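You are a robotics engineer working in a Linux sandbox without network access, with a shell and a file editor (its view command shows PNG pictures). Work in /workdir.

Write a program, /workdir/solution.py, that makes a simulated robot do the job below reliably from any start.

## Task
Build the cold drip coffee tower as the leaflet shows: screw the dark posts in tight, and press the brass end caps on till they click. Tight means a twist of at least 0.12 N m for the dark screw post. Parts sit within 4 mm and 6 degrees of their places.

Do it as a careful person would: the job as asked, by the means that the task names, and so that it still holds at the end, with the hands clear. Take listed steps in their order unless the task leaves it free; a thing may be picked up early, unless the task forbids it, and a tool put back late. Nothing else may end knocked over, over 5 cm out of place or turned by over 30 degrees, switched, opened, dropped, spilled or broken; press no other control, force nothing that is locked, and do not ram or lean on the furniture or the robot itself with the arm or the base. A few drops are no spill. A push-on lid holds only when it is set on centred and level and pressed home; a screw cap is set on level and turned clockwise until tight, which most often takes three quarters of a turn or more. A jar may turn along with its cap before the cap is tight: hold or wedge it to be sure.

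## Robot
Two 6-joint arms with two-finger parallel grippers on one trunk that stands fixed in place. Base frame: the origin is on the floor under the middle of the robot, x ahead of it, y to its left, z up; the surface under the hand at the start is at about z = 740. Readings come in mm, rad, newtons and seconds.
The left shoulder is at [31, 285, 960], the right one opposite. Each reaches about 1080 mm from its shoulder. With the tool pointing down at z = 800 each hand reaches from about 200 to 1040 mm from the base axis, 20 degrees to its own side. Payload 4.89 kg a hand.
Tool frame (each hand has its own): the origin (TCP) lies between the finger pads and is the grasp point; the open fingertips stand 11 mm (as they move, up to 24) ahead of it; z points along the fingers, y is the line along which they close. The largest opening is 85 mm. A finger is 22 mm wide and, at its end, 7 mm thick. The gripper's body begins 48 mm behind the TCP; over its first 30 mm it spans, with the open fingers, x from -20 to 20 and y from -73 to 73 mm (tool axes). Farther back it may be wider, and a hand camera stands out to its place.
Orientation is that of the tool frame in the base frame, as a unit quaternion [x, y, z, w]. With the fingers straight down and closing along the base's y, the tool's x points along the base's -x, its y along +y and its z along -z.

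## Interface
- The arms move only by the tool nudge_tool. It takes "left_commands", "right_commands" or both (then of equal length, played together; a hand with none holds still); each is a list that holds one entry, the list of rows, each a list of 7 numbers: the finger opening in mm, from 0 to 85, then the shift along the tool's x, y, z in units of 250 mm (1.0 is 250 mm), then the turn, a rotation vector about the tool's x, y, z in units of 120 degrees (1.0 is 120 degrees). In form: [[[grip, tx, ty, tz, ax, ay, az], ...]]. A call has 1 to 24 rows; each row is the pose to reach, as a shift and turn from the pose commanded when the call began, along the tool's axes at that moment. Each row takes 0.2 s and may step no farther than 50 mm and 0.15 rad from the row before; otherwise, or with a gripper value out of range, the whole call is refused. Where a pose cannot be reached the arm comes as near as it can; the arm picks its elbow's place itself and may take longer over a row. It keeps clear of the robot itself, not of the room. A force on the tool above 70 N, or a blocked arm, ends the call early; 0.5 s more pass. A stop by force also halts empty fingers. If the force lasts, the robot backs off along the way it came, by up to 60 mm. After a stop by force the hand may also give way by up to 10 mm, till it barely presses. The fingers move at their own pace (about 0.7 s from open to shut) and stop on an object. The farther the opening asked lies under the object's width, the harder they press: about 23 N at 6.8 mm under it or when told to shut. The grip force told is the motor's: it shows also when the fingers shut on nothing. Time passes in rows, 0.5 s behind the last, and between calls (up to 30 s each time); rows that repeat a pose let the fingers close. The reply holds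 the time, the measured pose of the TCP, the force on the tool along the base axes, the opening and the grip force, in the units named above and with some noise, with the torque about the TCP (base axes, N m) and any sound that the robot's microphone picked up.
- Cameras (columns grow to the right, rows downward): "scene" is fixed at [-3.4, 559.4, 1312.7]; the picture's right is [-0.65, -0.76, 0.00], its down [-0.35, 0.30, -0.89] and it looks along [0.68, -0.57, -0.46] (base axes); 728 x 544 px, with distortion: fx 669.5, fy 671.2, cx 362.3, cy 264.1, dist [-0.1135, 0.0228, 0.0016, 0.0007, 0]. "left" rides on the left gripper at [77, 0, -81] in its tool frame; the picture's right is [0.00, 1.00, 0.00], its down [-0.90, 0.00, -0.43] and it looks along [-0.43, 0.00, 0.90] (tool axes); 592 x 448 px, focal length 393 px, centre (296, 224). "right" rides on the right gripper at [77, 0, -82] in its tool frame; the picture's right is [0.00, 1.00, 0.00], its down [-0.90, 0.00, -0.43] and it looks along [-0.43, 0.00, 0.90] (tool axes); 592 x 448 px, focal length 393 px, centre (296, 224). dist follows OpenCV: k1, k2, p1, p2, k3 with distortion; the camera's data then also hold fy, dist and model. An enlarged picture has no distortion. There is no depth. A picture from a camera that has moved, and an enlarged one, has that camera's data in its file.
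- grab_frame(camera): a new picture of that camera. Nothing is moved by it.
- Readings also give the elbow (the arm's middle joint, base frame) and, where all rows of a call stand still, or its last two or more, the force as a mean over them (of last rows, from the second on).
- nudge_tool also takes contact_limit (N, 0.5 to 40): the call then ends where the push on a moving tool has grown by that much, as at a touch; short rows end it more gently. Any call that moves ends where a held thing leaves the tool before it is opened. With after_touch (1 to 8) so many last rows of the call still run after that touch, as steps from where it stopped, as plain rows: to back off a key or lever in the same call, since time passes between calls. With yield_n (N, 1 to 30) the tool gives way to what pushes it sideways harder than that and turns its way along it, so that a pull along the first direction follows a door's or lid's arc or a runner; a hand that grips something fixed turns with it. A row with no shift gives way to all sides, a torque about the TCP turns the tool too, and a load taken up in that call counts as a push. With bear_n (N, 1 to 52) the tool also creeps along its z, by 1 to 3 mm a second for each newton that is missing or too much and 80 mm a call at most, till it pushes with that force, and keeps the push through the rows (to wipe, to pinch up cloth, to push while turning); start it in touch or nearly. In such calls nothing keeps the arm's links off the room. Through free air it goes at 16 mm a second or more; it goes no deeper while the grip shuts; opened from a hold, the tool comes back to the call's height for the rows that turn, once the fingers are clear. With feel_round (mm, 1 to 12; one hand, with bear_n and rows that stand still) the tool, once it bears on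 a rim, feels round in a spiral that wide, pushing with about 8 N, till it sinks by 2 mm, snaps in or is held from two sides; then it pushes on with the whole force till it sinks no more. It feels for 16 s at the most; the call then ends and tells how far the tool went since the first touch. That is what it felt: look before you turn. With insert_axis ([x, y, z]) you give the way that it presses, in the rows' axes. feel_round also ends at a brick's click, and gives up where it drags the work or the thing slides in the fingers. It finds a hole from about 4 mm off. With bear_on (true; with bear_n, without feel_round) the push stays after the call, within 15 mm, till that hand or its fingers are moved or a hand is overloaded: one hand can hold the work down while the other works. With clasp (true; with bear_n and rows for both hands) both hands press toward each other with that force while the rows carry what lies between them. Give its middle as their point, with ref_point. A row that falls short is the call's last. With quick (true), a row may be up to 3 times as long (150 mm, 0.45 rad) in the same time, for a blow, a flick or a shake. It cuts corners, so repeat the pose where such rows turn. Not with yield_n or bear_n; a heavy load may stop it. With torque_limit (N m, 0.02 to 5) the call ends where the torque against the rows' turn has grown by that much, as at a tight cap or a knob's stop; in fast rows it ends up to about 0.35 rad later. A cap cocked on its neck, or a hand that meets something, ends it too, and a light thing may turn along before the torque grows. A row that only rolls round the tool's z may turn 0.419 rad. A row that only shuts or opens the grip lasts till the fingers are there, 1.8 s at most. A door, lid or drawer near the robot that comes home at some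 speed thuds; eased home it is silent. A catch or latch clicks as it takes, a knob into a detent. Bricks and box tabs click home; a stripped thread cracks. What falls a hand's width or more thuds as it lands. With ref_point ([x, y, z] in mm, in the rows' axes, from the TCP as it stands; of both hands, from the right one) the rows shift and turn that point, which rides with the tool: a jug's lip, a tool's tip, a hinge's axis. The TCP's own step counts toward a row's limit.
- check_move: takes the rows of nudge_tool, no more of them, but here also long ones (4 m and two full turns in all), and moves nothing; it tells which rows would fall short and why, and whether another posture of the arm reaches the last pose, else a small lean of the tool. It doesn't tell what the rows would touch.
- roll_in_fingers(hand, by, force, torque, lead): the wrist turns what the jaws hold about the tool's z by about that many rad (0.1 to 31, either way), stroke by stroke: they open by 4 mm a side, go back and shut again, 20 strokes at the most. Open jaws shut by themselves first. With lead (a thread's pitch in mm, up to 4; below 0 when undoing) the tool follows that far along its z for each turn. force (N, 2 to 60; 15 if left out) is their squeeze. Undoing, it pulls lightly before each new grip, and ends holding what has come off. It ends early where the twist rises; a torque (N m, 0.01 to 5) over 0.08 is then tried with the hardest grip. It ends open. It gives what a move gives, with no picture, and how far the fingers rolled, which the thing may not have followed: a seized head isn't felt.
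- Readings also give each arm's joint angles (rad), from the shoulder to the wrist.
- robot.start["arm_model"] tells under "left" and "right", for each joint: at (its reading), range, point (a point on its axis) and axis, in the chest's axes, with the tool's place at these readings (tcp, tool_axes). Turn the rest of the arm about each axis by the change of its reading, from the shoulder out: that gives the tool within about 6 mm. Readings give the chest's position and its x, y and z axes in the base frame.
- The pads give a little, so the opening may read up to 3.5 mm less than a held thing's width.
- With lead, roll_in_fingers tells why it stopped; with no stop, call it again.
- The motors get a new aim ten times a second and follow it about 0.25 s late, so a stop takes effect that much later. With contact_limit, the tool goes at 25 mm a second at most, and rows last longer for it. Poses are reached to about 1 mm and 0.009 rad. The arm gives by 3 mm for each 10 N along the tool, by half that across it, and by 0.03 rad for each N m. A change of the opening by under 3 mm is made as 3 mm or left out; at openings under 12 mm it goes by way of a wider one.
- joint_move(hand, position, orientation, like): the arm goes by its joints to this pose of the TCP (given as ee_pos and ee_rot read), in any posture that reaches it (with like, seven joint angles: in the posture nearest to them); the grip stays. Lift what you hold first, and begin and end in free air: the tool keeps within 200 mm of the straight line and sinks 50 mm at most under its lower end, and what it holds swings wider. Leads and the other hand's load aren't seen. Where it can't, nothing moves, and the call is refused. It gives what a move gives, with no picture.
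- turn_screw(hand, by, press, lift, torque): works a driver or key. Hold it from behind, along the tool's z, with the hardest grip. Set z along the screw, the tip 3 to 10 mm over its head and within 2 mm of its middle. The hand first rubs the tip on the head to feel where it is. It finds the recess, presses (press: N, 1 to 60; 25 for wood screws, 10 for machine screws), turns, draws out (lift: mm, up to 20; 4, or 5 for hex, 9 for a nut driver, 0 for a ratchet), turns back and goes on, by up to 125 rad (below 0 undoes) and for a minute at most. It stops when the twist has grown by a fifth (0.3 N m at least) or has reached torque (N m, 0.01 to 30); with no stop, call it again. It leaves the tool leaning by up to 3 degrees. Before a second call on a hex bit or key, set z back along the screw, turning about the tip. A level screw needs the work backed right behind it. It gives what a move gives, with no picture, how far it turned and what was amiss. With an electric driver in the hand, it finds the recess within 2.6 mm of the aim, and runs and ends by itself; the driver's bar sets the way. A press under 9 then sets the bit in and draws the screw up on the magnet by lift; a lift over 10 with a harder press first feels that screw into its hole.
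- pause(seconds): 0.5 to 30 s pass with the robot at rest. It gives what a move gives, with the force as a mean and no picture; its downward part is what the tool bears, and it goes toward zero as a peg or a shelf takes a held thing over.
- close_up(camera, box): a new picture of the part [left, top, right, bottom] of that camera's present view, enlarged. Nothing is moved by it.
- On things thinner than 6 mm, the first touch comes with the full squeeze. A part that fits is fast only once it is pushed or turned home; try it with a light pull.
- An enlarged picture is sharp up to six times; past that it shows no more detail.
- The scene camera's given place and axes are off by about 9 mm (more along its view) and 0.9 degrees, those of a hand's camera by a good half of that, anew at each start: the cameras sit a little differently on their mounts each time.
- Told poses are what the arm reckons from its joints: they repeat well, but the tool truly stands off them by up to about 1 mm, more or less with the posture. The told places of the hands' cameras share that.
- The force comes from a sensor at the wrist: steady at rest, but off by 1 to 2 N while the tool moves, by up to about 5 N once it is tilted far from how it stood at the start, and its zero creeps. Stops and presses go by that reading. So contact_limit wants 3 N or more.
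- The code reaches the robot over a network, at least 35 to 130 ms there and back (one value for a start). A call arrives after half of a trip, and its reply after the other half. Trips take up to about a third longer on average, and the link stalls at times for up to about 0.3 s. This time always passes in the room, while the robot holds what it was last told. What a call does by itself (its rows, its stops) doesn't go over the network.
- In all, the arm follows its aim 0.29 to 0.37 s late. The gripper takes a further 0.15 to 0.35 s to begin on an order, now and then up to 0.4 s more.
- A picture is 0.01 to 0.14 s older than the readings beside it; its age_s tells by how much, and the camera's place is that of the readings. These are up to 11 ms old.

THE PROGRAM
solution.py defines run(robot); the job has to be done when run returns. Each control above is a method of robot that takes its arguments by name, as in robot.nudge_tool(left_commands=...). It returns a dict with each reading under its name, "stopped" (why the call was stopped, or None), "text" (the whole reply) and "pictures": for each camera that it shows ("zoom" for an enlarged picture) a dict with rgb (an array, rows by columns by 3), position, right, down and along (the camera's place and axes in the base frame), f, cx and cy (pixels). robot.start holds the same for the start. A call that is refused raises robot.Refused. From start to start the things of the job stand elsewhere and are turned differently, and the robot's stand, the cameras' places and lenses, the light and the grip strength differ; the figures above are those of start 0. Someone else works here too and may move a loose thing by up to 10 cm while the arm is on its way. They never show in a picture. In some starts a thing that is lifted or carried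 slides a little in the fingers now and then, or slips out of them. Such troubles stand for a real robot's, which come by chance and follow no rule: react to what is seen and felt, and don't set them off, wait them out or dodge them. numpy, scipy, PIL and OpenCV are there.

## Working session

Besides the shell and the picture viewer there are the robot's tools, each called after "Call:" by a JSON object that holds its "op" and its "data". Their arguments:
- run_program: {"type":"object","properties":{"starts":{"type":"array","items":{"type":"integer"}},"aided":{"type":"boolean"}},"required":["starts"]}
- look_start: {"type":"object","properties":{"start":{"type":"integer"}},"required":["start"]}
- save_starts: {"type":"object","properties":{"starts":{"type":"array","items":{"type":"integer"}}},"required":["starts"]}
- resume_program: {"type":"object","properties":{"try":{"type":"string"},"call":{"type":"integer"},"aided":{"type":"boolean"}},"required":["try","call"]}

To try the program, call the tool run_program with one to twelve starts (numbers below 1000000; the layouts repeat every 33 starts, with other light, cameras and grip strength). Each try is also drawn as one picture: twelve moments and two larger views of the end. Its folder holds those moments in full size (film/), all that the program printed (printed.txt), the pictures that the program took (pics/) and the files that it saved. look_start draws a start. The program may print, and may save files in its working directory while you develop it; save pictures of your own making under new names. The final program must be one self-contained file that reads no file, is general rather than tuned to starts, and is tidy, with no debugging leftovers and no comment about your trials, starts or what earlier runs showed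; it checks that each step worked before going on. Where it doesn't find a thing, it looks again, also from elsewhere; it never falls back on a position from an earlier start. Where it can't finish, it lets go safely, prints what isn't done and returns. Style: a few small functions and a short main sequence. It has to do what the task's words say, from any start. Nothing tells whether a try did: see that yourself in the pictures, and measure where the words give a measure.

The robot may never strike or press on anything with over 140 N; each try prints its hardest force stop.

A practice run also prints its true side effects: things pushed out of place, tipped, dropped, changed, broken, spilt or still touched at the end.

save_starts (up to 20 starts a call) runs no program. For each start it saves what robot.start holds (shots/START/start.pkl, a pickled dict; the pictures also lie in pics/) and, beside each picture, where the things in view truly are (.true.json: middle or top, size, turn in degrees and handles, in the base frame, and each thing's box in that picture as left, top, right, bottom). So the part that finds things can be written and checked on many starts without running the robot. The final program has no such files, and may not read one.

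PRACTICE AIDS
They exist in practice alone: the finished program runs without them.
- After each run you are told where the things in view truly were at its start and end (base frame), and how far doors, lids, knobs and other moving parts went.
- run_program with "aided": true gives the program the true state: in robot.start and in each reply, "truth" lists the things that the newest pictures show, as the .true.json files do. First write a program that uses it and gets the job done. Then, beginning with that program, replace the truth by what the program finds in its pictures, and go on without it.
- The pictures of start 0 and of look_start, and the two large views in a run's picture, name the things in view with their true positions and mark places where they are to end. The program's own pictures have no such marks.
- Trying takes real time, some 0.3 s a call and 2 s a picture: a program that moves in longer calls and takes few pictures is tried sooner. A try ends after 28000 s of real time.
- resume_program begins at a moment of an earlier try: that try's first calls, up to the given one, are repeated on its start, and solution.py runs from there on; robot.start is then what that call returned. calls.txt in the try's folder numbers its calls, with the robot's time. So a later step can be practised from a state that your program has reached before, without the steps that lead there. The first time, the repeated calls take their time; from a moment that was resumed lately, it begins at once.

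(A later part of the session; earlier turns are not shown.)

```bash
cd /workdir; cat dev/p5_*.py dev/p6_*.py
```

```text
# ---------------------------------------------------------------- the arms

class Trouble(Exception):
    """A step did not go as it should."""


DOWN = pose(turn=(0, np.pi, 0))
SPARE = 13.0      # how much wider than a part the fingers open
SQUEEZE = 3.5     # how far under its width they close to carry it


def finger_tip(width):
    """How far the fingertips stand ahead of the TCP at that opening."""
    return 11 + 57.15 * (np.sqrt(1 - (0.641 - (85 - width) / 114.3) ** 2) - 0.7675)


def hand_balls(opening, width=None):
    """Balls (x, y, z, radius) that fill the hand, the pads first, with the fingers as long as they get at width."""
    y, tip = opening / 2, finger_tip(opening if width is None else width)
    finger = [(x, y + 3.5, tip - back, 3.5) for x in (-7, 0, 7) for back in (3.5, 11, 20, 32)]
    finger += [(0, y + 7.5, tip - back, 6.5) for back in (16, 27, 38)]
    finger += [(x, b, c, 11) for x in (-8, 8) for b, c in (
        (y + 6, tip - 54), (y + 20, tip - 54), (y / 2 + 38, tip / 2 - 67), (56, -82))]
    finger += [(x, 12.7 + k * (y - 5.9), k * (tip + 33) - 79, 7) for x in (-11, 0, 11) for k in (0.35, 0.55, 0.75)]
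    body = [(0, 0, -68, 20), (0, 20, -68, 20), (0, -20, -68, 20), (0, 0, -112, 43), (0, 0, -150, 45), (0, 0, -195, 50),
            (-40, 0, -86, 18), (-40, 0, -112, 18), (84, 8, -93, 25), (84, -8, -93, 25), (55, 0, -120, 20)]
    return np.array([(a, side * b, c, r) for a, b, c, r in finger for side in (-1, 1)] + body, float)


PADS = 24


def tool_pose(q):
    """Poses from rows of x, y, z, yaw, tilt and roll; with no turn the fingers point down."""
    T = np.tile(DOWN, (len(q), 1, 1))
    T[:, :3, :3] = Rotation.from_euler('ZYX', q[:, 3:] * [1, -1, 1]).as_matrix() @ DOWN[:3, :3]
    T[:, :3, 3] = q[:, :3]
    return T


def arm_posture(side, tools):
    """For each pose of the tool: balls that fill the arm, how hard the pose is to reach, and the last joint's angle."""
    root, along = np.array([60, 420 * side, 960]), tools[:, :3, 2]
    hub = tools[:, :3, 3] - 242 * along
    away = norm(hub[:, :2] - root[:2])
    swing = np.arctan2(hub[:, 1] - root[1], hub[:, 0] - root[0]) + side * np.arcsin(134 / np.maximum(away, 135))
    out = np.c_[np.cos(swing), np.sin(swing), 0 * swing]
    across = np.cross(UP, out)
    link = unit(np.cross(along, across))
    inward = -side * across
    wrist = hub - 100 * link - 134 * inward
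    span = norm(wrist - root)
    lift = np.arcsin((wrist[:, 2] - root[2]) / span) + np.arccos(np.clip((425 ** 2 + span ** 2 - 392 ** 2) / (850 * span), -1, 1))
    elbow = root + 425 * (np.cos(lift)[:, None] * out + np.sin(lift)[:, None] * UP)
    centres = [hub, hub - 50 * link, wrist + 134 * inward, wrist + 70 * inward]
    centres += [wrist + k * (elbow - wrist) for k in np.linspace(0, 1, 7)]
    centres += [elbow + 138 * inward + k * (root - elbow) for k in (0, 0.2, 0.4, 0.6)]
    radii = np.r_[[60] * 4, np.linspace(60, 72, 7), [78] * 4]
    roll = np.arctan2(-(tools[:, :3, 1] * link).sum(1), -(tools[:, :3, 0] * link).sum(1))
    lean = abs((along * across).sum(1))
    reachable = (span < 802) & (away > 310) & (abs(roll) < 166 * DEG) & (lean < 0.85) & (along[:, 2] < -0.4)
    strain = ramp(span, 760, 802) + ramp(away, 370, 310) + ramp(abs(roll), 2.3, 2.9) / 2 + ramp(lean, 0.4, 0.85)
    return np.stack(centres, 1), radii, np.where(reachable, strain, np.inf), roll


class Hand:
    """One arm with its gripper and camera. load is the part that it holds, with its pose in the tool's frame."""

    def __init__(self, robot, name, side):
        self.robot, self.name, self.side = robot, name, side
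        self.grip, self.load, self.heard = 85.0, None, ''
        self.came_from, self.first_sight = None, None
        self.mount_error, self.table_tint = np.eye(4), None
        self.read(robot.start)
        self.mount = inv(self.pose) @ camera_pose(robot.start['pictures'][name])

    def read(self, reply):
        place, turn, torque, self.width, self.squeeze = (
            reply[f'{self.name}_{key}'] for key in ('ee_pos', 'ee_rot', 'wrist_torque', 'gripper_width', 'grip_force'))
        self.pose, self.twist = pose(place, Rotation.from_quat(turn).as_rotvec()), torque[2]
        self.heard += str(reply.get('heard', ''))

    def picture(self):
        return View(self, self.robot.grab_frame(camera=self.name)['pictures'][self.name])

    def config(self, tool):
        """x, y, z, yaw, tilt and roll of that pose, with a yaw that the last joint reaches without unwinding."""
        angles = Rotation.from_matrix(tool[:3, :3] @ DOWN[:3, :3]).as_euler('ZYX') * [1, -1, 1]
        roll = arm_posture(self.side, tool[None])[3][0]
        angles[0] = roll + wrap(angles[0] - roll)
        return np.r_[tool[:3, 3], angles]

    def play(self, poses, **limits):
        """One call through these poses; tells whether it was stopped."""
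        rows = [[self.grip, *T[:3, 3] / 250, *turn_of(T) / (120 * DEG)] for T in inv(self.pose) @ np.array(poses)]
        reply = self.robot.nudge_tool(**{f'{self.name}_commands': [np.array(rows).tolist()]}, **limits)
        self.read(reply)
        if self.load and self.squeeze < 1:
            self.load = None
            raise Trouble('the part slipped out of the fingers')
        return bool(reply['stopped'])

        if opening != self.grip:
            self.grip = float(opening)
            self.play(self.pose[None])

    def glide(self, goal, step=None, **limits):
        """Goes straight to the goal, easing in and out, by at most step a row; tells whether it was stopped on the way."""
        step, turn = step or (14 if self.load else 40), 0.08 if self.load else 0.12
        start, end = self.config(self.pose), self.config(goal)
        rows = max(norm(end[:3] - start[:3]) / step, norm(end[3:] - start[3:]) / turn)
        calls = int(rows / 21) + 1
        count = int(rows / calls) + 3
        ease = np.cumsum([min(k + 1, count - k, 3) for k in range(count)])
        for target in np.linspace(start, end, calls + 1)[1:]:
            here = self.config(self.pose)
            if self.play(tool_pose(here + np.outer(ease / ease[-1], target - here)), **limits):
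                return True
        return False

    def move(self, goal, within=3.0, **limits):
        """Glides to the goal and makes sure that it is there."""
        for _ in range(3):
            if self.glide(goal, **limits):
                raise Trouble(f'the {self.name} hand met something')
            miss = inv(self.pose) @ goal
            if max(norm(miss[:3, 3]), 100 * norm(turn_of(miss))) < within:
                return
        if norm(miss[:3, 3]) > 3:
            raise Trouble(f'the {self.name} hand fell short')


# ---------------------------------------------------------------- planning

BACK_OFF = 70.0   # how far behind a grip the hand stops to look


def backed(tool, distance=BACK_OFF):
    return tool @ pose((0, 0, -distance))


def raised(tool, height):
    return moved(tool, UP * height)


class Seat:
    """A place in the tower, and the part that has been put there."""

    def __init__(self, kind, offset):
        self.kind, self.offset, self.part = kind, pose(offset), None


class Room:
    """What is known of the table and the things on it."""

    def __init__(self, robot):
        self.hands = [Hand(robot, 'left', 1), Hand(robot, 'right', -1)]
        self.things, self.seats, self.measured_by = [], [], None
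        self.table = np.array([[430, -600, TABLE], [1130, 600, TABLE]])
        self.floor = TABLE + 220      # the hands keep this high until the table has been seen

    def others(self, *things):
        return [t for t in self.things if t not in things]

    def of_kind(self, *kinds):
        return [t for t in self.things if t.kind in kinds]

    def tower(self):
        return self.of_kind(BASE) + [seat.part for seat in self.seats if seat.part in self.things]

    def goal(self, seat):
        return self.of_kind(BASE)[0].pose @ seat.offset

    def gaps(self, centres, radii, things):
        """The least distance from each set of balls to the table, the walls and these things, up to 40 mm."""
        x, y, z = np.moveaxis(centres, -1, 0)
        (_, right, _), (back, left, _) = self.table.min(0), self.table.max(0)
        gaps = np.min([z - self.floor, back - x, left + 220 - y, y - right + 220], 0)
        low, high = centres.min((0, 1)) - 120, centres.max((0, 1)) + 120
        for thing in things:
            middle, size = thing.middle, thing.kind.size
            if (middle + size > low).all() and (middle - size < high).all():
                near = norm(centres - middle) < radii + size + 40
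                gaps[near] = np.minimum(gaps[near], thing.gap(centres[near]))
        return np.minimum((gaps - radii).min(-1), 40)

    def clearance(self, hand, tools, balls, things):
        """For each pose of the tool: the room around the balls that ride on it and around the arm."""
        centres = np.einsum('nij,bj->nbi', tools[:, :3, :3], balls[:, :3]) + tools[:, None, :3, 3]
        arm, radii = arm_posture(hand.side, tools)[:2]
        centres, radii = np.concatenate([centres, arm], 1), np.r_[balls[:, 3], radii]
        to_parked_arm = np.maximum(hand.side * centres[..., 1] + 360, 1110 - centres[..., 2]) - radii
        return np.minimum(self.gaps(centres, radii, things), to_parked_arm.min(-1))


def way_cost(room, hand, waypoints, balls):
    """The length of a way, counting tight places many times; infinite if the arm can't go it."""
    legs = [np.linspace(a, b, 2 + int(norm((b - a) * [1, 1, 1, 150, 200, 200]) / 14))[1:] for a, b in zip(waypoints, waypoints[1:])]
    tools = tool_pose(np.vstack([waypoints[0], *legs]))
    _, _, strain, roll = arm_posture(hand.side, tools)
    if np.isinf(strain[3:]).any() or abs(np.diff(roll)).max() > 1:
        return np.inf
    gaps = room.clearance(hand, tools, balls, room.things)
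    if gaps.min() < min(6, gaps[0] - 1, gaps[-1] - 1):
        return np.inf
    return len(tools) + 2 * len(legs) + (30 * ramp(gaps, 35, 0) ** 3).sum()


def ways(start, goal):
    """Lists of ways from start to goal: first straight, or up, across and down; then by other stops."""
    top = max(start[2], goal[2])
    yield [[start, goal]] + [[start, np.r_[start[:2], z, start[3:]], np.r_[goal[:2], z, goal[3:]], goal]
                             for z in top + np.array([0, 30, 60, 100, 150, 210, 280])]
    chance = np.random.default_rng(0)
    for _ in range(6):
        batch = []
        for _ in range(40):
            ends = [q + chance.uniform(0, 1) * np.r_[-120 * tool_pose(q[None])[0, :3, 2], 0, 0, 0] for q in (start, goal)]
            z, inward = top + chance.uniform(0, 300), chance.uniform(0, 200, 2)
            stops = [np.r_[q[0] - d * (q[0] > 560), q[1], z, q[3:]] for q, d in zip((start, goal), inward)]
            middle = (stops[0] + stops[1]) / 2 + chance.normal(0, [100, 100, 40, 0.3, 0.2, 0])
            batch.append([start, *(q for q in (ends[0], stops[0], middle, stops[1], ends[1]) if chance.random() < 0.6), goal])
        yield batch


def travel(room, hand, goal):
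    """Takes the hand, with what it holds, round everything known to the goal."""
    balls = np.vstack([hand_balls(hand.width)] + ([hand.load.balls()] if hand.load else []))
    best, best_cost = None, np.inf
    for batch in ways(hand.config(hand.pose), hand.config(goal)):
        for way in batch:
            way = [way[0]] + [b for a, b in zip(way, way[1:]) if norm(b - a) > 0.01]
            cost = way_cost(room, hand, way, balls) if len(way) > 1 else 0
            best, best_cost = (way, cost) if cost < best_cost else (best, best_cost)
        if best_cost < 170:
            break
    if best is None:
        raise Trouble(f'the {hand.name} hand has no free way')
    for stop in best[1:]:
        hand.move(tool_pose(stop[None])[0], 5.0)


def park(room, hand):
    spot = upright(450, 450 * hand.side, 1150) @ DOWN
    if norm(hand.pose[:3, 3] - spot[:3, 3]) > 10:
        travel(room, hand, spot)


def make_way(room, hand):
    for other in room.hands:
        if other is not hand:
            park(room, other)


def look(room, hand, point, distance, yaw=0.0):
    """A picture of the point from about that far and with about that yaw."""
    q = np.array([[0, 0, 0, yaw + a, tilt, 0, d] for a in np.arange(-60, 61, 20) * DEG
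                  for tilt in np.arange(-20, 41, 10) * DEG for d in distance * np.array([0.85, 1, 1.15])])
    tools = tool_pose(q[:, :6])
    cameras = tools @ hand.mount
    tools[:, :3, 3] = point - q[:, 6:] * cameras[:, :3, 2] - cameras[:, :3, 3]
    gaps = room.clearance(hand, tools, hand_balls(hand.width), room.things)
    cost = arm_posture(hand.side, tools)[2] + abs(q[:, 3] - yaw) + 2 * abs(q[:, 4] + 10 * DEG) + 3 * abs(q[:, 6] / distance - 1)
    cost = np.where(gaps > 25, cost, np.inf)
    if np.isinf(cost.min()):
        return []
    travel(room, hand, tools[cost.argmin()])
    return [hand.picture()]


Hold = namedtuple('Hold', 'tool width cost')


def plate_holds():
    """One finger in the middle hole and one on the long or the short edge."""
    for (x, y, yaw), width, cost in (((0, 41, 0), 41.8, 0), ((56, 0, 90), 72, 1)):
        for flip, tilt in product((0, 180), (-24, -16, -8, 0, 8, 16, 24)):
            turn = upright(x, y, 5, (yaw + flip) * DEG) @ pose(turn=(0, -tilt * DEG, 0)) @ DOWN
            yield Hold(backed(turn, finger_tip(width) - 14), width, cost + abs(tilt) / 8)


def round_holds(kind):
    """Both pads flat against one of the part's bands, at every tilt and depth that the hand has room for."""
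    for (low, high), tilt, depth in product(kind.bands, range(-180, 180, 15), (2, 7, 13, 20)):
        for z in np.linspace(low + 1, high - 1, 2 + int((high - low) / 12)):
            turn = pose(UP * z, (0, -tilt * DEG, 0)) @ DOWN
            pad = apply(turn, [(x, 0, depth - back) for x in np.arange(-10, 11) for back in np.arange(1.5, 36)])
            half = np.sqrt(np.maximum(kind.radius_at(pad[:, 2]) ** 2 - pad[:, 0] ** 2, 0))
            width, touched = 2 * half.max(), pad[half > half.max() - 0.3, 2]
            if touched.min() < low or touched.max() > high or width < 2 * kind.radius_at(z) - 0.3:
                continue
            tool, shut, wide = backed(turn, finger_tip(width) - depth), hand_balls(width)[PADS:], hand_balls(width + SPARE)
            tests = [(tool, shut)] + [(backed(tool, d), wide) for d in (0, 15, 30)]
            if all((kind.gap(apply(T, balls[:, :3])) > balls[:, 3] + 0.5).all() for T, balls in tests):
                overlap = high - pad[abs(pad[:, 0]) < 4, 2].min()
                cost = 1.5 * ramp(np.ptp(touched), 28, 4) + 2 * ramp(overlap, 26, 4) + ramp(depth, 8, 2)
                yield Hold(tool, width, cost + (low != kind.bands[0][0]))


@lru_cache(None)
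def holds(kind):
    return list(plate_holds() if kind is PLATE else round_holds(kind))


def aims(kind, where, hold):
    """The poses of the tool that have this hold on the part at that pose."""
    spins = np.arange(0, 360, 15 if kind is not PLATE and abs(where[2, 2]) > 0.99 else 180)
    return where @ np.array([upright(0, 0, 0, a * DEG) for a in spins]) @ hold.tool


def rise_of(room, kind, where, things):
    """How far the part has to be raised from that pose to be well clear."""
    balls, heights = Thing(kind, where).balls(), np.arange(35, 126, 10)
    gaps = room.gaps(balls[:, :3] + heights[:, None, None] * UP, balls[:, 3], things)
    return heights[np.argmax(gaps >= min(24, gaps.max()))]


def aim_costs(room, hand, tools, width, rise, things):
    """How awkward each of these poses is for gripping or letting go; infinite where it can't be done."""
    stages = [tools, backed(tools, 20), backed(tools, 45), backed(tools), raised(tools, rise / 2), raised(tools, rise)]
    cost = np.max([arm_posture(hand.side, T)[2] for T in stages[::3] + stages[-1:]], 0) + 3 * (1 + tools[:, 2, 2])
    able = np.isfinite(cost)
    if able.any():
        balls, poses = hand_balls(width + SPARE, width), np.concatenate([T[able] for T in stages])
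        tips, rest = (room.clearance(hand, poses, b, things).reshape(6, -1).min(0) for b in np.split(balls, [PADS]))
        cost[able] += np.where((tips > 1.5) & (rest > 3), 2 * ramp(tips, 5, 1) + 4 * ramp(rest, 18, 2) ** 2, np.inf)
    return cost


def stroke_costs(costs):
    """For turning clockwise from each aim through those before it: the cost, and the angle that is free."""
    worst = np.maximum.accumulate([np.roll(costs, k) for k in range(11)], 0)[3:]
    angles = np.arange(3, 11) * 15 * DEG
    totals = worst + 3 / angles[:, None]
    return totals.min(0), angles[totals.argmin(0)]


Plan = namedtuple('Plan', 'cost hand thing hold pick lift place drop stroke')


def best_plan(room, parts, goal, screwed=False):
    """The easiest way to bring one of the parts to the goal, or None."""
    best = Plan(np.inf, *[None] * 8)
    for thing in parts:
        kind, things = thing.kind, room.others(thing)
        lift, drop = (rise_of(room, kind, T, things) for T in (thing.pose, goal))
        for hold, hand in product(sorted(holds(kind), key=lambda h: h.cost), room.hands):
            picks, places = aims(kind, thing.pose, hold), aims(kind, goal, hold)
            least = sum((arm_posture(hand.side, T)[2] + 3 * (1 + T[:, 2, 2])).min() for T in (picks, places))
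            if hold.cost + least >= best.cost:
                continue
            to_place, strokes = aim_costs(room, hand, places, hold.width, drop, things), np.zeros(len(places))
            if screwed:
                to_place, strokes = stroke_costs(to_place)
            if hold.cost + to_place.min() >= best.cost:
                continue
            rolls = [arm_posture(hand.side, T)[3] for T in (picks, places)]
            costs = aim_costs(room, hand, picks, hold.width, lift, things)[:, None] + to_place
            costs += hold.cost + 0.1 * (abs(rolls[0][:, None] - rolls[1]) + abs(rolls[0][:, None]))
            i, j = np.unravel_index(costs.argmin(), costs.shape)
            if costs[i, j] < best.cost:
                best = Plan(costs[i, j], hand, thing, hold, picks[i], lift, places[j], drop, strokes[j])
    return best if best.hand else None
```

```bash
cd /workdir; cat dev/p7_*.py
```

```text
# ---------------------------------------------------------------- looking round

def sweep(room, again=False):
    """Pictures of the whole table, each hand taking its own side; again, they are taken from other places."""
    rows = [(x, y) for x, ys in ((550, (330, 550, 110)), (760, (110, 330, 550)), (970, (550, 330, 110))) for y in ys]
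    views = []
    for hand in sorted(room.hands, key=lambda h: abs(h.pose[1, 3])):
        make_way(room, hand)
        hand.set_grip(85)
        for k, (x, y) in enumerate(rows):
            point = np.array([x - 60 * again, hand.side * (y - 110 * again), TABLE])
            views += look(room, hand, point, 470, 35 * DEG * ((k + again) % 3 - 1))
    return views


def lacking(room, kinds):
    return [kind for k, kind in enumerate(kinds) if kinds[:k].count(kind) >= len(room.of_kind(kind))]


def search(room, views, kinds):
    """Finds the things that are not known yet, with more pictures where these don't show them."""
    for again in (False, True):
        if again and lacking(room, kinds):
            views += sweep(room, again)
        hints = [room.goal(seat) for seat in room.seats if room.of_kind(BASE) and seat.part not in room.things]
        for kind in lacking(room, kinds):
            thing = find(kind, views, room.table, room.things, hints[:1])
            room.things += [thing] if thing else []


def taken_by(hand, views):
    return [view for view in views if view.hand is hand]


def first_survey(room):
    """Learns the cameras' colours and mounts, the table's extent and where everything is."""
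    views = sweep(room)
    for hand in room.hands:
        hand.table_tint = table_tint(taken_by(hand, views))
    room.table = table_top(views)
    for hand in room.hands:
        own = taken_by(hand, views)
        plate = best_of(PLATE, likely_places(PLATE, own, room.table, [], PLATE.rests, 20), own, [])[1]
        calibrate(hand, own, [plate] if plate else [], [])
    search(room, views, BOARDS)
    if lacking(room, BOARDS):
        raise Trouble('the base and the plates are not all in sight')
    for hand in room.hands:
        calibrate(hand, taken_by(hand, views), room.of_kind(BASE, PLATE), room.things)
    room.table = table_top(views)
    search(room, views, KIT)
    room.things += [Thing(BATTEN, plate.pose @ pose((x, 0, -14))) for plate in room.of_kind(PLATE) for x in (-50, 50)]
    room.floor = TABLE
    for hand in room.hands[::-1]:
        make_way(room, hand)
        plate = max(room.of_kind(PLATE), key=lambda t: hand.side * t.middle[1])
        for yaw in (-110, -40, 40, 110):
            views += look(room, hand, plate.middle, 240, yaw * DEG)
        calibrate(hand, taken_by(hand, views), room.of_kind(BASE, PLATE), room.things)
    recheck(room, views)


def recheck(room, views):
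    """Refits everything to the pictures, and forgets what is no longer where it was."""
    tower = room.tower()
    if tower and follow(tower, facing(tower[0], views), room.things, sliding(12, 10 * DEG)) < SEEN:
        room.things.remove(tower[0])
        base = find(BASE, views, room.table, room.others(*tower), [])
        room.things += [base] if base else []
        for seat in room.seats:
            if base and seat.part in tower:
                seat.part.pose = room.goal(seat)
    for thing in room.others(*room.of_kind(BATTEN, BASE)):
        near = facing(thing, views)
        if thing in tower:
            gone = thing.kind.colours[0] != 'glass' and match([thing], near, room.things) < SEEN / 2
        else:
            gone = follow([thing], near, room.things, leeway(thing, 8)) < SURE
        if gone:
            room.things.remove(thing)
    room.measured_by = None


def survey(room):
    views = sweep(room)
    recheck(room, views)
    search(room, views, KIT)


def measure_tower(room, hand, views, screens, reach):
    """Fits the tower to pictures of this hand; gives the match."""
    tower = room.tower()
    plain = [thing for thing in tower if thing.kind in (BASE, PLATE, DARK_POST, PALE_POST)]
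    before = tower[0].pose
    score = follow(plain, views, screens, sliding(reach, reach / 2 * DEG))
    for thing in tower:
        if thing not in plain:
            thing.pose = tower[0].pose @ inv(before) @ thing.pose
    room.measured_by = hand if score > SEEN else room.measured_by
    return score


def inspect_tower(room, hand):
    make_way(room, hand)
    top = max(thing.pose[2, 3] for thing in room.tower() if thing.kind in (BASE, PLATE))
    views = look(room, hand, np.r_[room.tower()[0].middle[:2], top + 10], 340)
    if measure_tower(room, hand, views, room.things, 8) < SEEN:
        raise Trouble('the tower is not where it was')


def inspect_load(hand, view):
    """Sees how far the part has slid in the fingers since it was gripped; gives it as it stands in the room."""
    first, held = hand.first_sight
    part = Thing(hand.load.kind, first.tool @ held)
    edges, slides = Edges(part, first, []), np.arange(-6, 30, 0.5)
    if len(edges.points) > 5:
        then = edges.pattern(first, 0)
        likeness = [(then * edges.pattern(view, -slide * part.pose[:3, 2])).mean() for slide in slides]
        hand.load.pose = held @ pose(-UP * slides[np.argmax(likeness - 2e-5 * abs(slides))])
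    return Thing(part.kind, view.tool @ hand.load.pose)


# ---------------------------------------------------------------- handling

PITCH, THREAD, TIGHT = 1.25, 8.0, 0.2     # the dark posts' thread: mm a turn, length, and N m to reach
CARRIERS = {BASKET: FUNNEL, SCREEN: BASKET, LID: GLOBE}
SIDESTEPS = [(0, 0), (0, 0), (1.5, 1.5), (-1.5, -1.5), (1.5, -1.5), (-1.5, 1.5), (3, 0), (-3, 0), (0, 3), (0, -3)]


def reach_for(room, plan):
    """Brings the open fingers round the part, having seen from near that it is there."""
    hand, thing, expected = plan.hand, plan.thing, plan.thing.pose
    make_way(room, hand)
    hand.set_grip(min(plan.hold.width + SPARE, 85))
    travel(room, hand, backed(plan.pick))
    if not follow([thing], [hand.picture()], room.things, leeway(thing, 7)) > SEEN:
        raise Trouble(f'the {thing.kind.name} is not where it was')
    aim = thing.pose @ inv(expected) @ plan.pick
    hand.move(backed(aim, 45), 1.0, step=15)
    hand.glide(aim, 4, contact_limit=8)
    if norm(hand.pose[:3, 3] - aim[:3, 3]) > 4:
        raise Trouble(f'the fingers met something on their way to the {thing.kind.name}')


def pick_up(room, plan):
    hand, thing = plan.hand, plan.thing
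    reach_for(room, plan)
    hand.set_grip(plan.hold.width - SQUEEZE)
    if hand.squeeze < 1 or abs(hand.width - plan.hold.width) > 5:
        raise Trouble(f'the fingers did not close on the {thing.kind.name}')
    room.things.remove(thing)
    hand.load, hand.came_from = Thing(thing.kind, inv(plan.hold.tool)), raised(hand.pose, plan.lift)
    hand.first_sight = hand.picture(), hand.load.pose
    hand.move(hand.came_from, step=6)


def aim_at(hand, goal):
    """The pose of the tool, turned as little as may be, that puts the part in the fingers at the goal."""
    part = hand.pose @ hand.load.pose
    spin = yaw_of(inv(goal) @ part)
    spin -= wrap(spin, np.pi) if hand.load.kind is PLATE else 0
    return goal @ upright(0, 0, 0, spin) @ inv(hand.load.pose)


def lower(hand, aim):
    """Goes down till the part bears on something; gives how far above the aim that is."""
    for _ in range(2):
        if hand.pose[2, 3] < aim[2, 3] + 8 or not hand.glide(raised(aim, 5), 3, contact_limit=6):
            if not hand.glide(raised(aim, -10), 1.2, contact_limit=5):
                return -np.inf
        if hand.pose[2, 3] < aim[2, 3] + 2:
            break
    return hand.pose[2, 3] - aim[2, 3]


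def release(room, hand):
    """Opens the fingers and backs away; gives the part that was in them."""
    part = hand.load and Thing(hand.load.kind, hand.pose @ hand.load.pose)
    room.things += [part] if part else []
    hand.load = None
    hand.set_grip(min(hand.width + SPARE, 85))
    hand.glide(backed(hand.pose), 8, contact_limit=15)
    return part


def put_down(room, hand, above):
    """Takes the part to that pose, sets it down on what is beneath and lets go."""
    travel(room, hand, above)
    hand.glide(raised(above, -150), 3, contact_limit=5)
    release(room, hand)


def screw_tight(hand, foot, stroke):
    """Turns the post that stands between the fingers clockwise, stroke by stroke, till it is tight."""
    start, turned, slack = hand.pose, 0.0, hand.twist

    def at(angle):
        return pose(foot - UP * min(PITCH * (turned + angle) / (2 * np.pi), THREAD)) @ upright(0, 0, 0, -angle) @ pose(-foot) @ start

    angles = np.linspace(0, stroke, int(stroke / 0.13) + 2)[1:]
    while turned < 1.5 * 2 * np.pi * THREAD / PITCH:
        hand.grip = 0.0
        stopped = hand.play([hand.pose] + [at(a) for a in angles], torque_limit=TIGHT)
        if abs(hand.width - 22) > 3:
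            raise Trouble('the post is no longer between the fingers')
        for _ in range(12 * stopped):
            if hand.twist - slack > TIGHT:
                return
            hand.play([pose(foot) @ upright(0, 0, 0, -0.04) @ pose(-foot) @ hand.pose])
        angle = wrap(yaw_of(start) - yaw_of(hand.pose) - stroke / 2) + stroke / 2
        back = [raised(at(a), -PITCH * (angle - a) / (2 * np.pi)) for a in np.linspace(angle, 0, len(angles) + 2)[1:]]
        hand.grip = 33.0
        hand.play([hand.pose] + back)
        turned, slack = turned + angle, hand.twist
    raise Trouble('the post does not get tight')


def press_home(hand):
    """Presses the cap down till it clicks; tells whether it did."""
    hand.set_grip(0)
    for force in (14, 24):
        if 'snap' not in hand.heard and 'click' not in hand.heard:
            hand.glide(raised(hand.pose, -14), 0.8, contact_limit=force)
    return 'snap' in hand.heard or 'click' in hand.heard


def seat_goal(room, seat, view, screens):
    """Where the part belongs: in the mouth of the part below it if it has one, else at its place over the base."""
    goal = room.goal(seat)
    for below in room.of_kind(CARRIERS.get(seat.kind)):
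        follow([below], [view], screens, sliding(2.5))
        goal = moved(goal, [*(below.middle - goal[:3, 3])[:2], 0])
    return goal


def fit_in(room, plan, seat):
    """Lowers the held part into its seat; where it catches, tries again a little to the side."""
    hand, start = plan.hand, THREAD * (seat.kind is DARK_POST)
    travel(room, hand, raised(plan.place, plan.drop))
    for shift in SIDESTEPS:
        view = hand.picture()
        screens = room.things + [inspect_load(hand, view)]
        if measure_tower(room, hand, [view], screens, 4) < SEEN:
            raise Trouble('the tower is not where it was')
        goal = seat_goal(room, seat, view, screens)
        aim = aim_at(hand, moved(goal, [*shift, start]))
        hand.move(raised(aim, plan.drop - start), 0.6, step=6)
        hand.heard = ''
        high = lower(hand, aim)
        if -10 < high < 4.5 and (seat.kind is not CAP or press_home(hand)):
            return goal
        hand.move(raised(aim, plan.drop - start), step=6)
    raise Trouble(f'the {seat.kind.name} does not go into its place')


def install(room, plan, seat):
    """Brings one part to its seat, makes it fast and sees that it is there."""
    hand = plan.hand
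    if room.measured_by is not hand:
        inspect_tower(room, hand)
    goal = room.goal(seat)
    if seat.kind is DARK_POST and norm(plan.thing.middle - apply(goal, DARK_POST.middle)) < THREAD + 2:
        reach_for(room, plan._replace(pick=moved(plan.place, plan.thing.pose[:3, 3] - goal[:3, 3])))
        part = plan.thing
    else:
        pick_up(room, plan)
        goal = fit_in(room, plan, seat)
        part, hand.load = Thing(seat.kind, hand.pose @ hand.load.pose), None
        room.things.append(part)
    if seat.kind is DARK_POST:
        screw_tight(hand, part.pose[:3, 3], plan.stroke)
    release(room, hand)
    part.pose, view = goal, hand.picture()
    measure_tower(room, hand, [view], room.things, 5)
    if follow([part], [view], room.things, sliding(5)) < SEEN or norm((part.pose - room.goal(seat))[:2, 3]) > 4:
        raise Trouble(f'the {seat.kind.name} is not seen in its place')
    seat.part = part
    if seat.kind in (DARK_POST, PALE_POST, CAP):
        part.pose = room.goal(seat)


def stopovers(room, thing):
    """Poses in which the part may be set down for a while: on its holder or upright first, then less and less so."""
    kind, things = thing.kind, room.others(thing)
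    yield from (T for T in perches(kind, room.others(*room.tower()))
                if all(norm(t.middle - apply(T, kind.middle)) > 40 for t in things if t.kind.tilts[1:]))
    spots = np.array([(x, y, TABLE + 45) for x in np.arange(room.table[:, 0].min() + 70, 850, 30) for y in range(-480, 481, 30)])
    room_at = np.min([t.gap(spots) for t in things] + [norm(spots - room.tower()[0].middle) - 130], 0)
    merit, best = np.minimum(room_at, 110) - 0.06 * norm(spots - [620, 0, TABLE]), []
    for spot in spots[np.argsort(-merit)]:
        best += [spot] if len(best) < 4 and all(norm(spot - other) > 120 for other in best) else []
    tilts = [0] * (kind is not DARK_POST) + ([30, 60] if kind in (SCREEN, LID) else [90])
    for tilt, (x, y, _) in product(tilts, best):
        for yaw in (180, 120, 240, 60, 300, 0) if tilt else (0,):
            yield resting(kind, x, y, TABLE, tilt * DEG, yaw * DEG)


def set_aside(room, thing, goal=None):
    """Moves the part to a place that is out of the way and, given a goal, a better start for it; tells whether it did."""
    for spot in stopovers(room, thing) if thing.kind is not PLATE else ():
        plan = best_plan(room, [thing], spot)
        if plan and (goal is None or tilt_of(spot) < tilt_of(thing.pose) - 1
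                     or best_plan(room, [Thing(thing.kind, spot)], goal, thing.kind is DARK_POST)):
            pick_up(room, plan)
            travel(room, plan.hand, raised(plan.place, plan.drop))
            inspect_load(plan.hand, plan.hand.picture())
            aim = aim_at(plan.hand, spot)
            plan.hand.move(raised(aim, plan.drop), 1.0, step=6)
            lower(plan.hand, aim)
            release(room, plan.hand)
            return True
    return False


def in_the_way(room, thing):
    """Whether a loose part lies on the tower, or so near that it could not be taken once the tower has grown."""
    gap = BASE.gap(apply(inv(room.tower()[0].pose), thing.middle) * [1, 1, 0])
    empty = [seat for seat in room.seats if seat.part not in room.things]
    turn = next((k for k, seat in enumerate(empty) if seat.kind is thing.kind), 0)
    if turn == 0 or gap > 150:
        return False
    grown = [Thing(seat.kind, room.goal(seat)) for seat in empty[:turn]]
    later = copy(room)
    later.things = room.things + grown
    return gap <= 0 or not (thing.kind is PALE_POST or best_plan(later, [thing], room.goal(empty[turn])))


def make_room(room):
    for thing in room.others(*room.tower()):
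        if isinstance(thing.kind, Round) and in_the_way(room, thing):
            set_aside(room, thing)


def advance(room, seat):
    """One move towards filling the seat: puts a part in, or lays one where it is easier to take."""
    goal = room.goal(seat)
    loose = [t for t in room.others(*room.tower()) if t.kind is seat.kind]
    if not loose:
        raise Trouble(f'no {seat.kind.name} is to be found')
    at_hand = [t for t in loose if norm((t.pose - goal)[:2, 3]) < 25]
    plan = best_plan(room, at_hand or loose, goal, seat.kind is DARK_POST)
    if plan:
        install(room, plan, seat)
    elif not any(set_aside(room, thing, goal) for thing in loose):
        raise Trouble(f'the {seat.kind.name} can not be brought to its place')


def clear_hands(room):
    """Puts back what a hand still holds and draws the hands away."""
    for hand in room.hands:
        if hand.load:
            hand.glide(raised(hand.pose, 40), 6)
            put_down(room, hand, hand.came_from)
        elif room.clearance(hand, hand.pose[None], hand_balls(hand.width), room.things)[0] < 20:
            release(room, hand)


def build(room):
    """Fills the seats in their order; after any trouble it looks at the whole table again."""
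    base = room.of_kind(BASE)[0].pose
    room.seats = room.seats or [Seat(kind, (x, y, z)) for kind, places, z in STEPS
                  for x, y in sorted(places, key=lambda place: -apply(base, [*place, 0])[0])]
    tries, upset, fresh = Counter(), False, True
    while True:
        seat = next((seat for seat in room.seats if seat.part not in room.things), None)
        if seat is None or tries[seat] == 12:
            return
        tries[seat] += 1
        try:
            if upset:
                clear_hands(room)
                survey(room)
                upset, fresh = False, True
            elif not room.of_kind(BASE):
                raise Trouble('the base is not to be found')
            elif fresh:
                make_room(room)
                fresh = False
            else:
                advance(room, seat)
        except Trouble as trouble:
            print(f'Trouble: {trouble}.')
            upset = True


def run(robot):
    room = Room(robot)
    try:
        first_survey(room)
        build(room)
        clear_hands(room)
        for hand in room.hands:
            park(room, hand)
    except Trouble as trouble:
        print(f'Stopped: {trouble}.')
    missing = [seat.kind.name for seat in room.seats if seat.part not in room.things]
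    print('The tower is built.' if room.seats and not missing else f'Not built in: {", ".join(missing) or "anything"}.')
```

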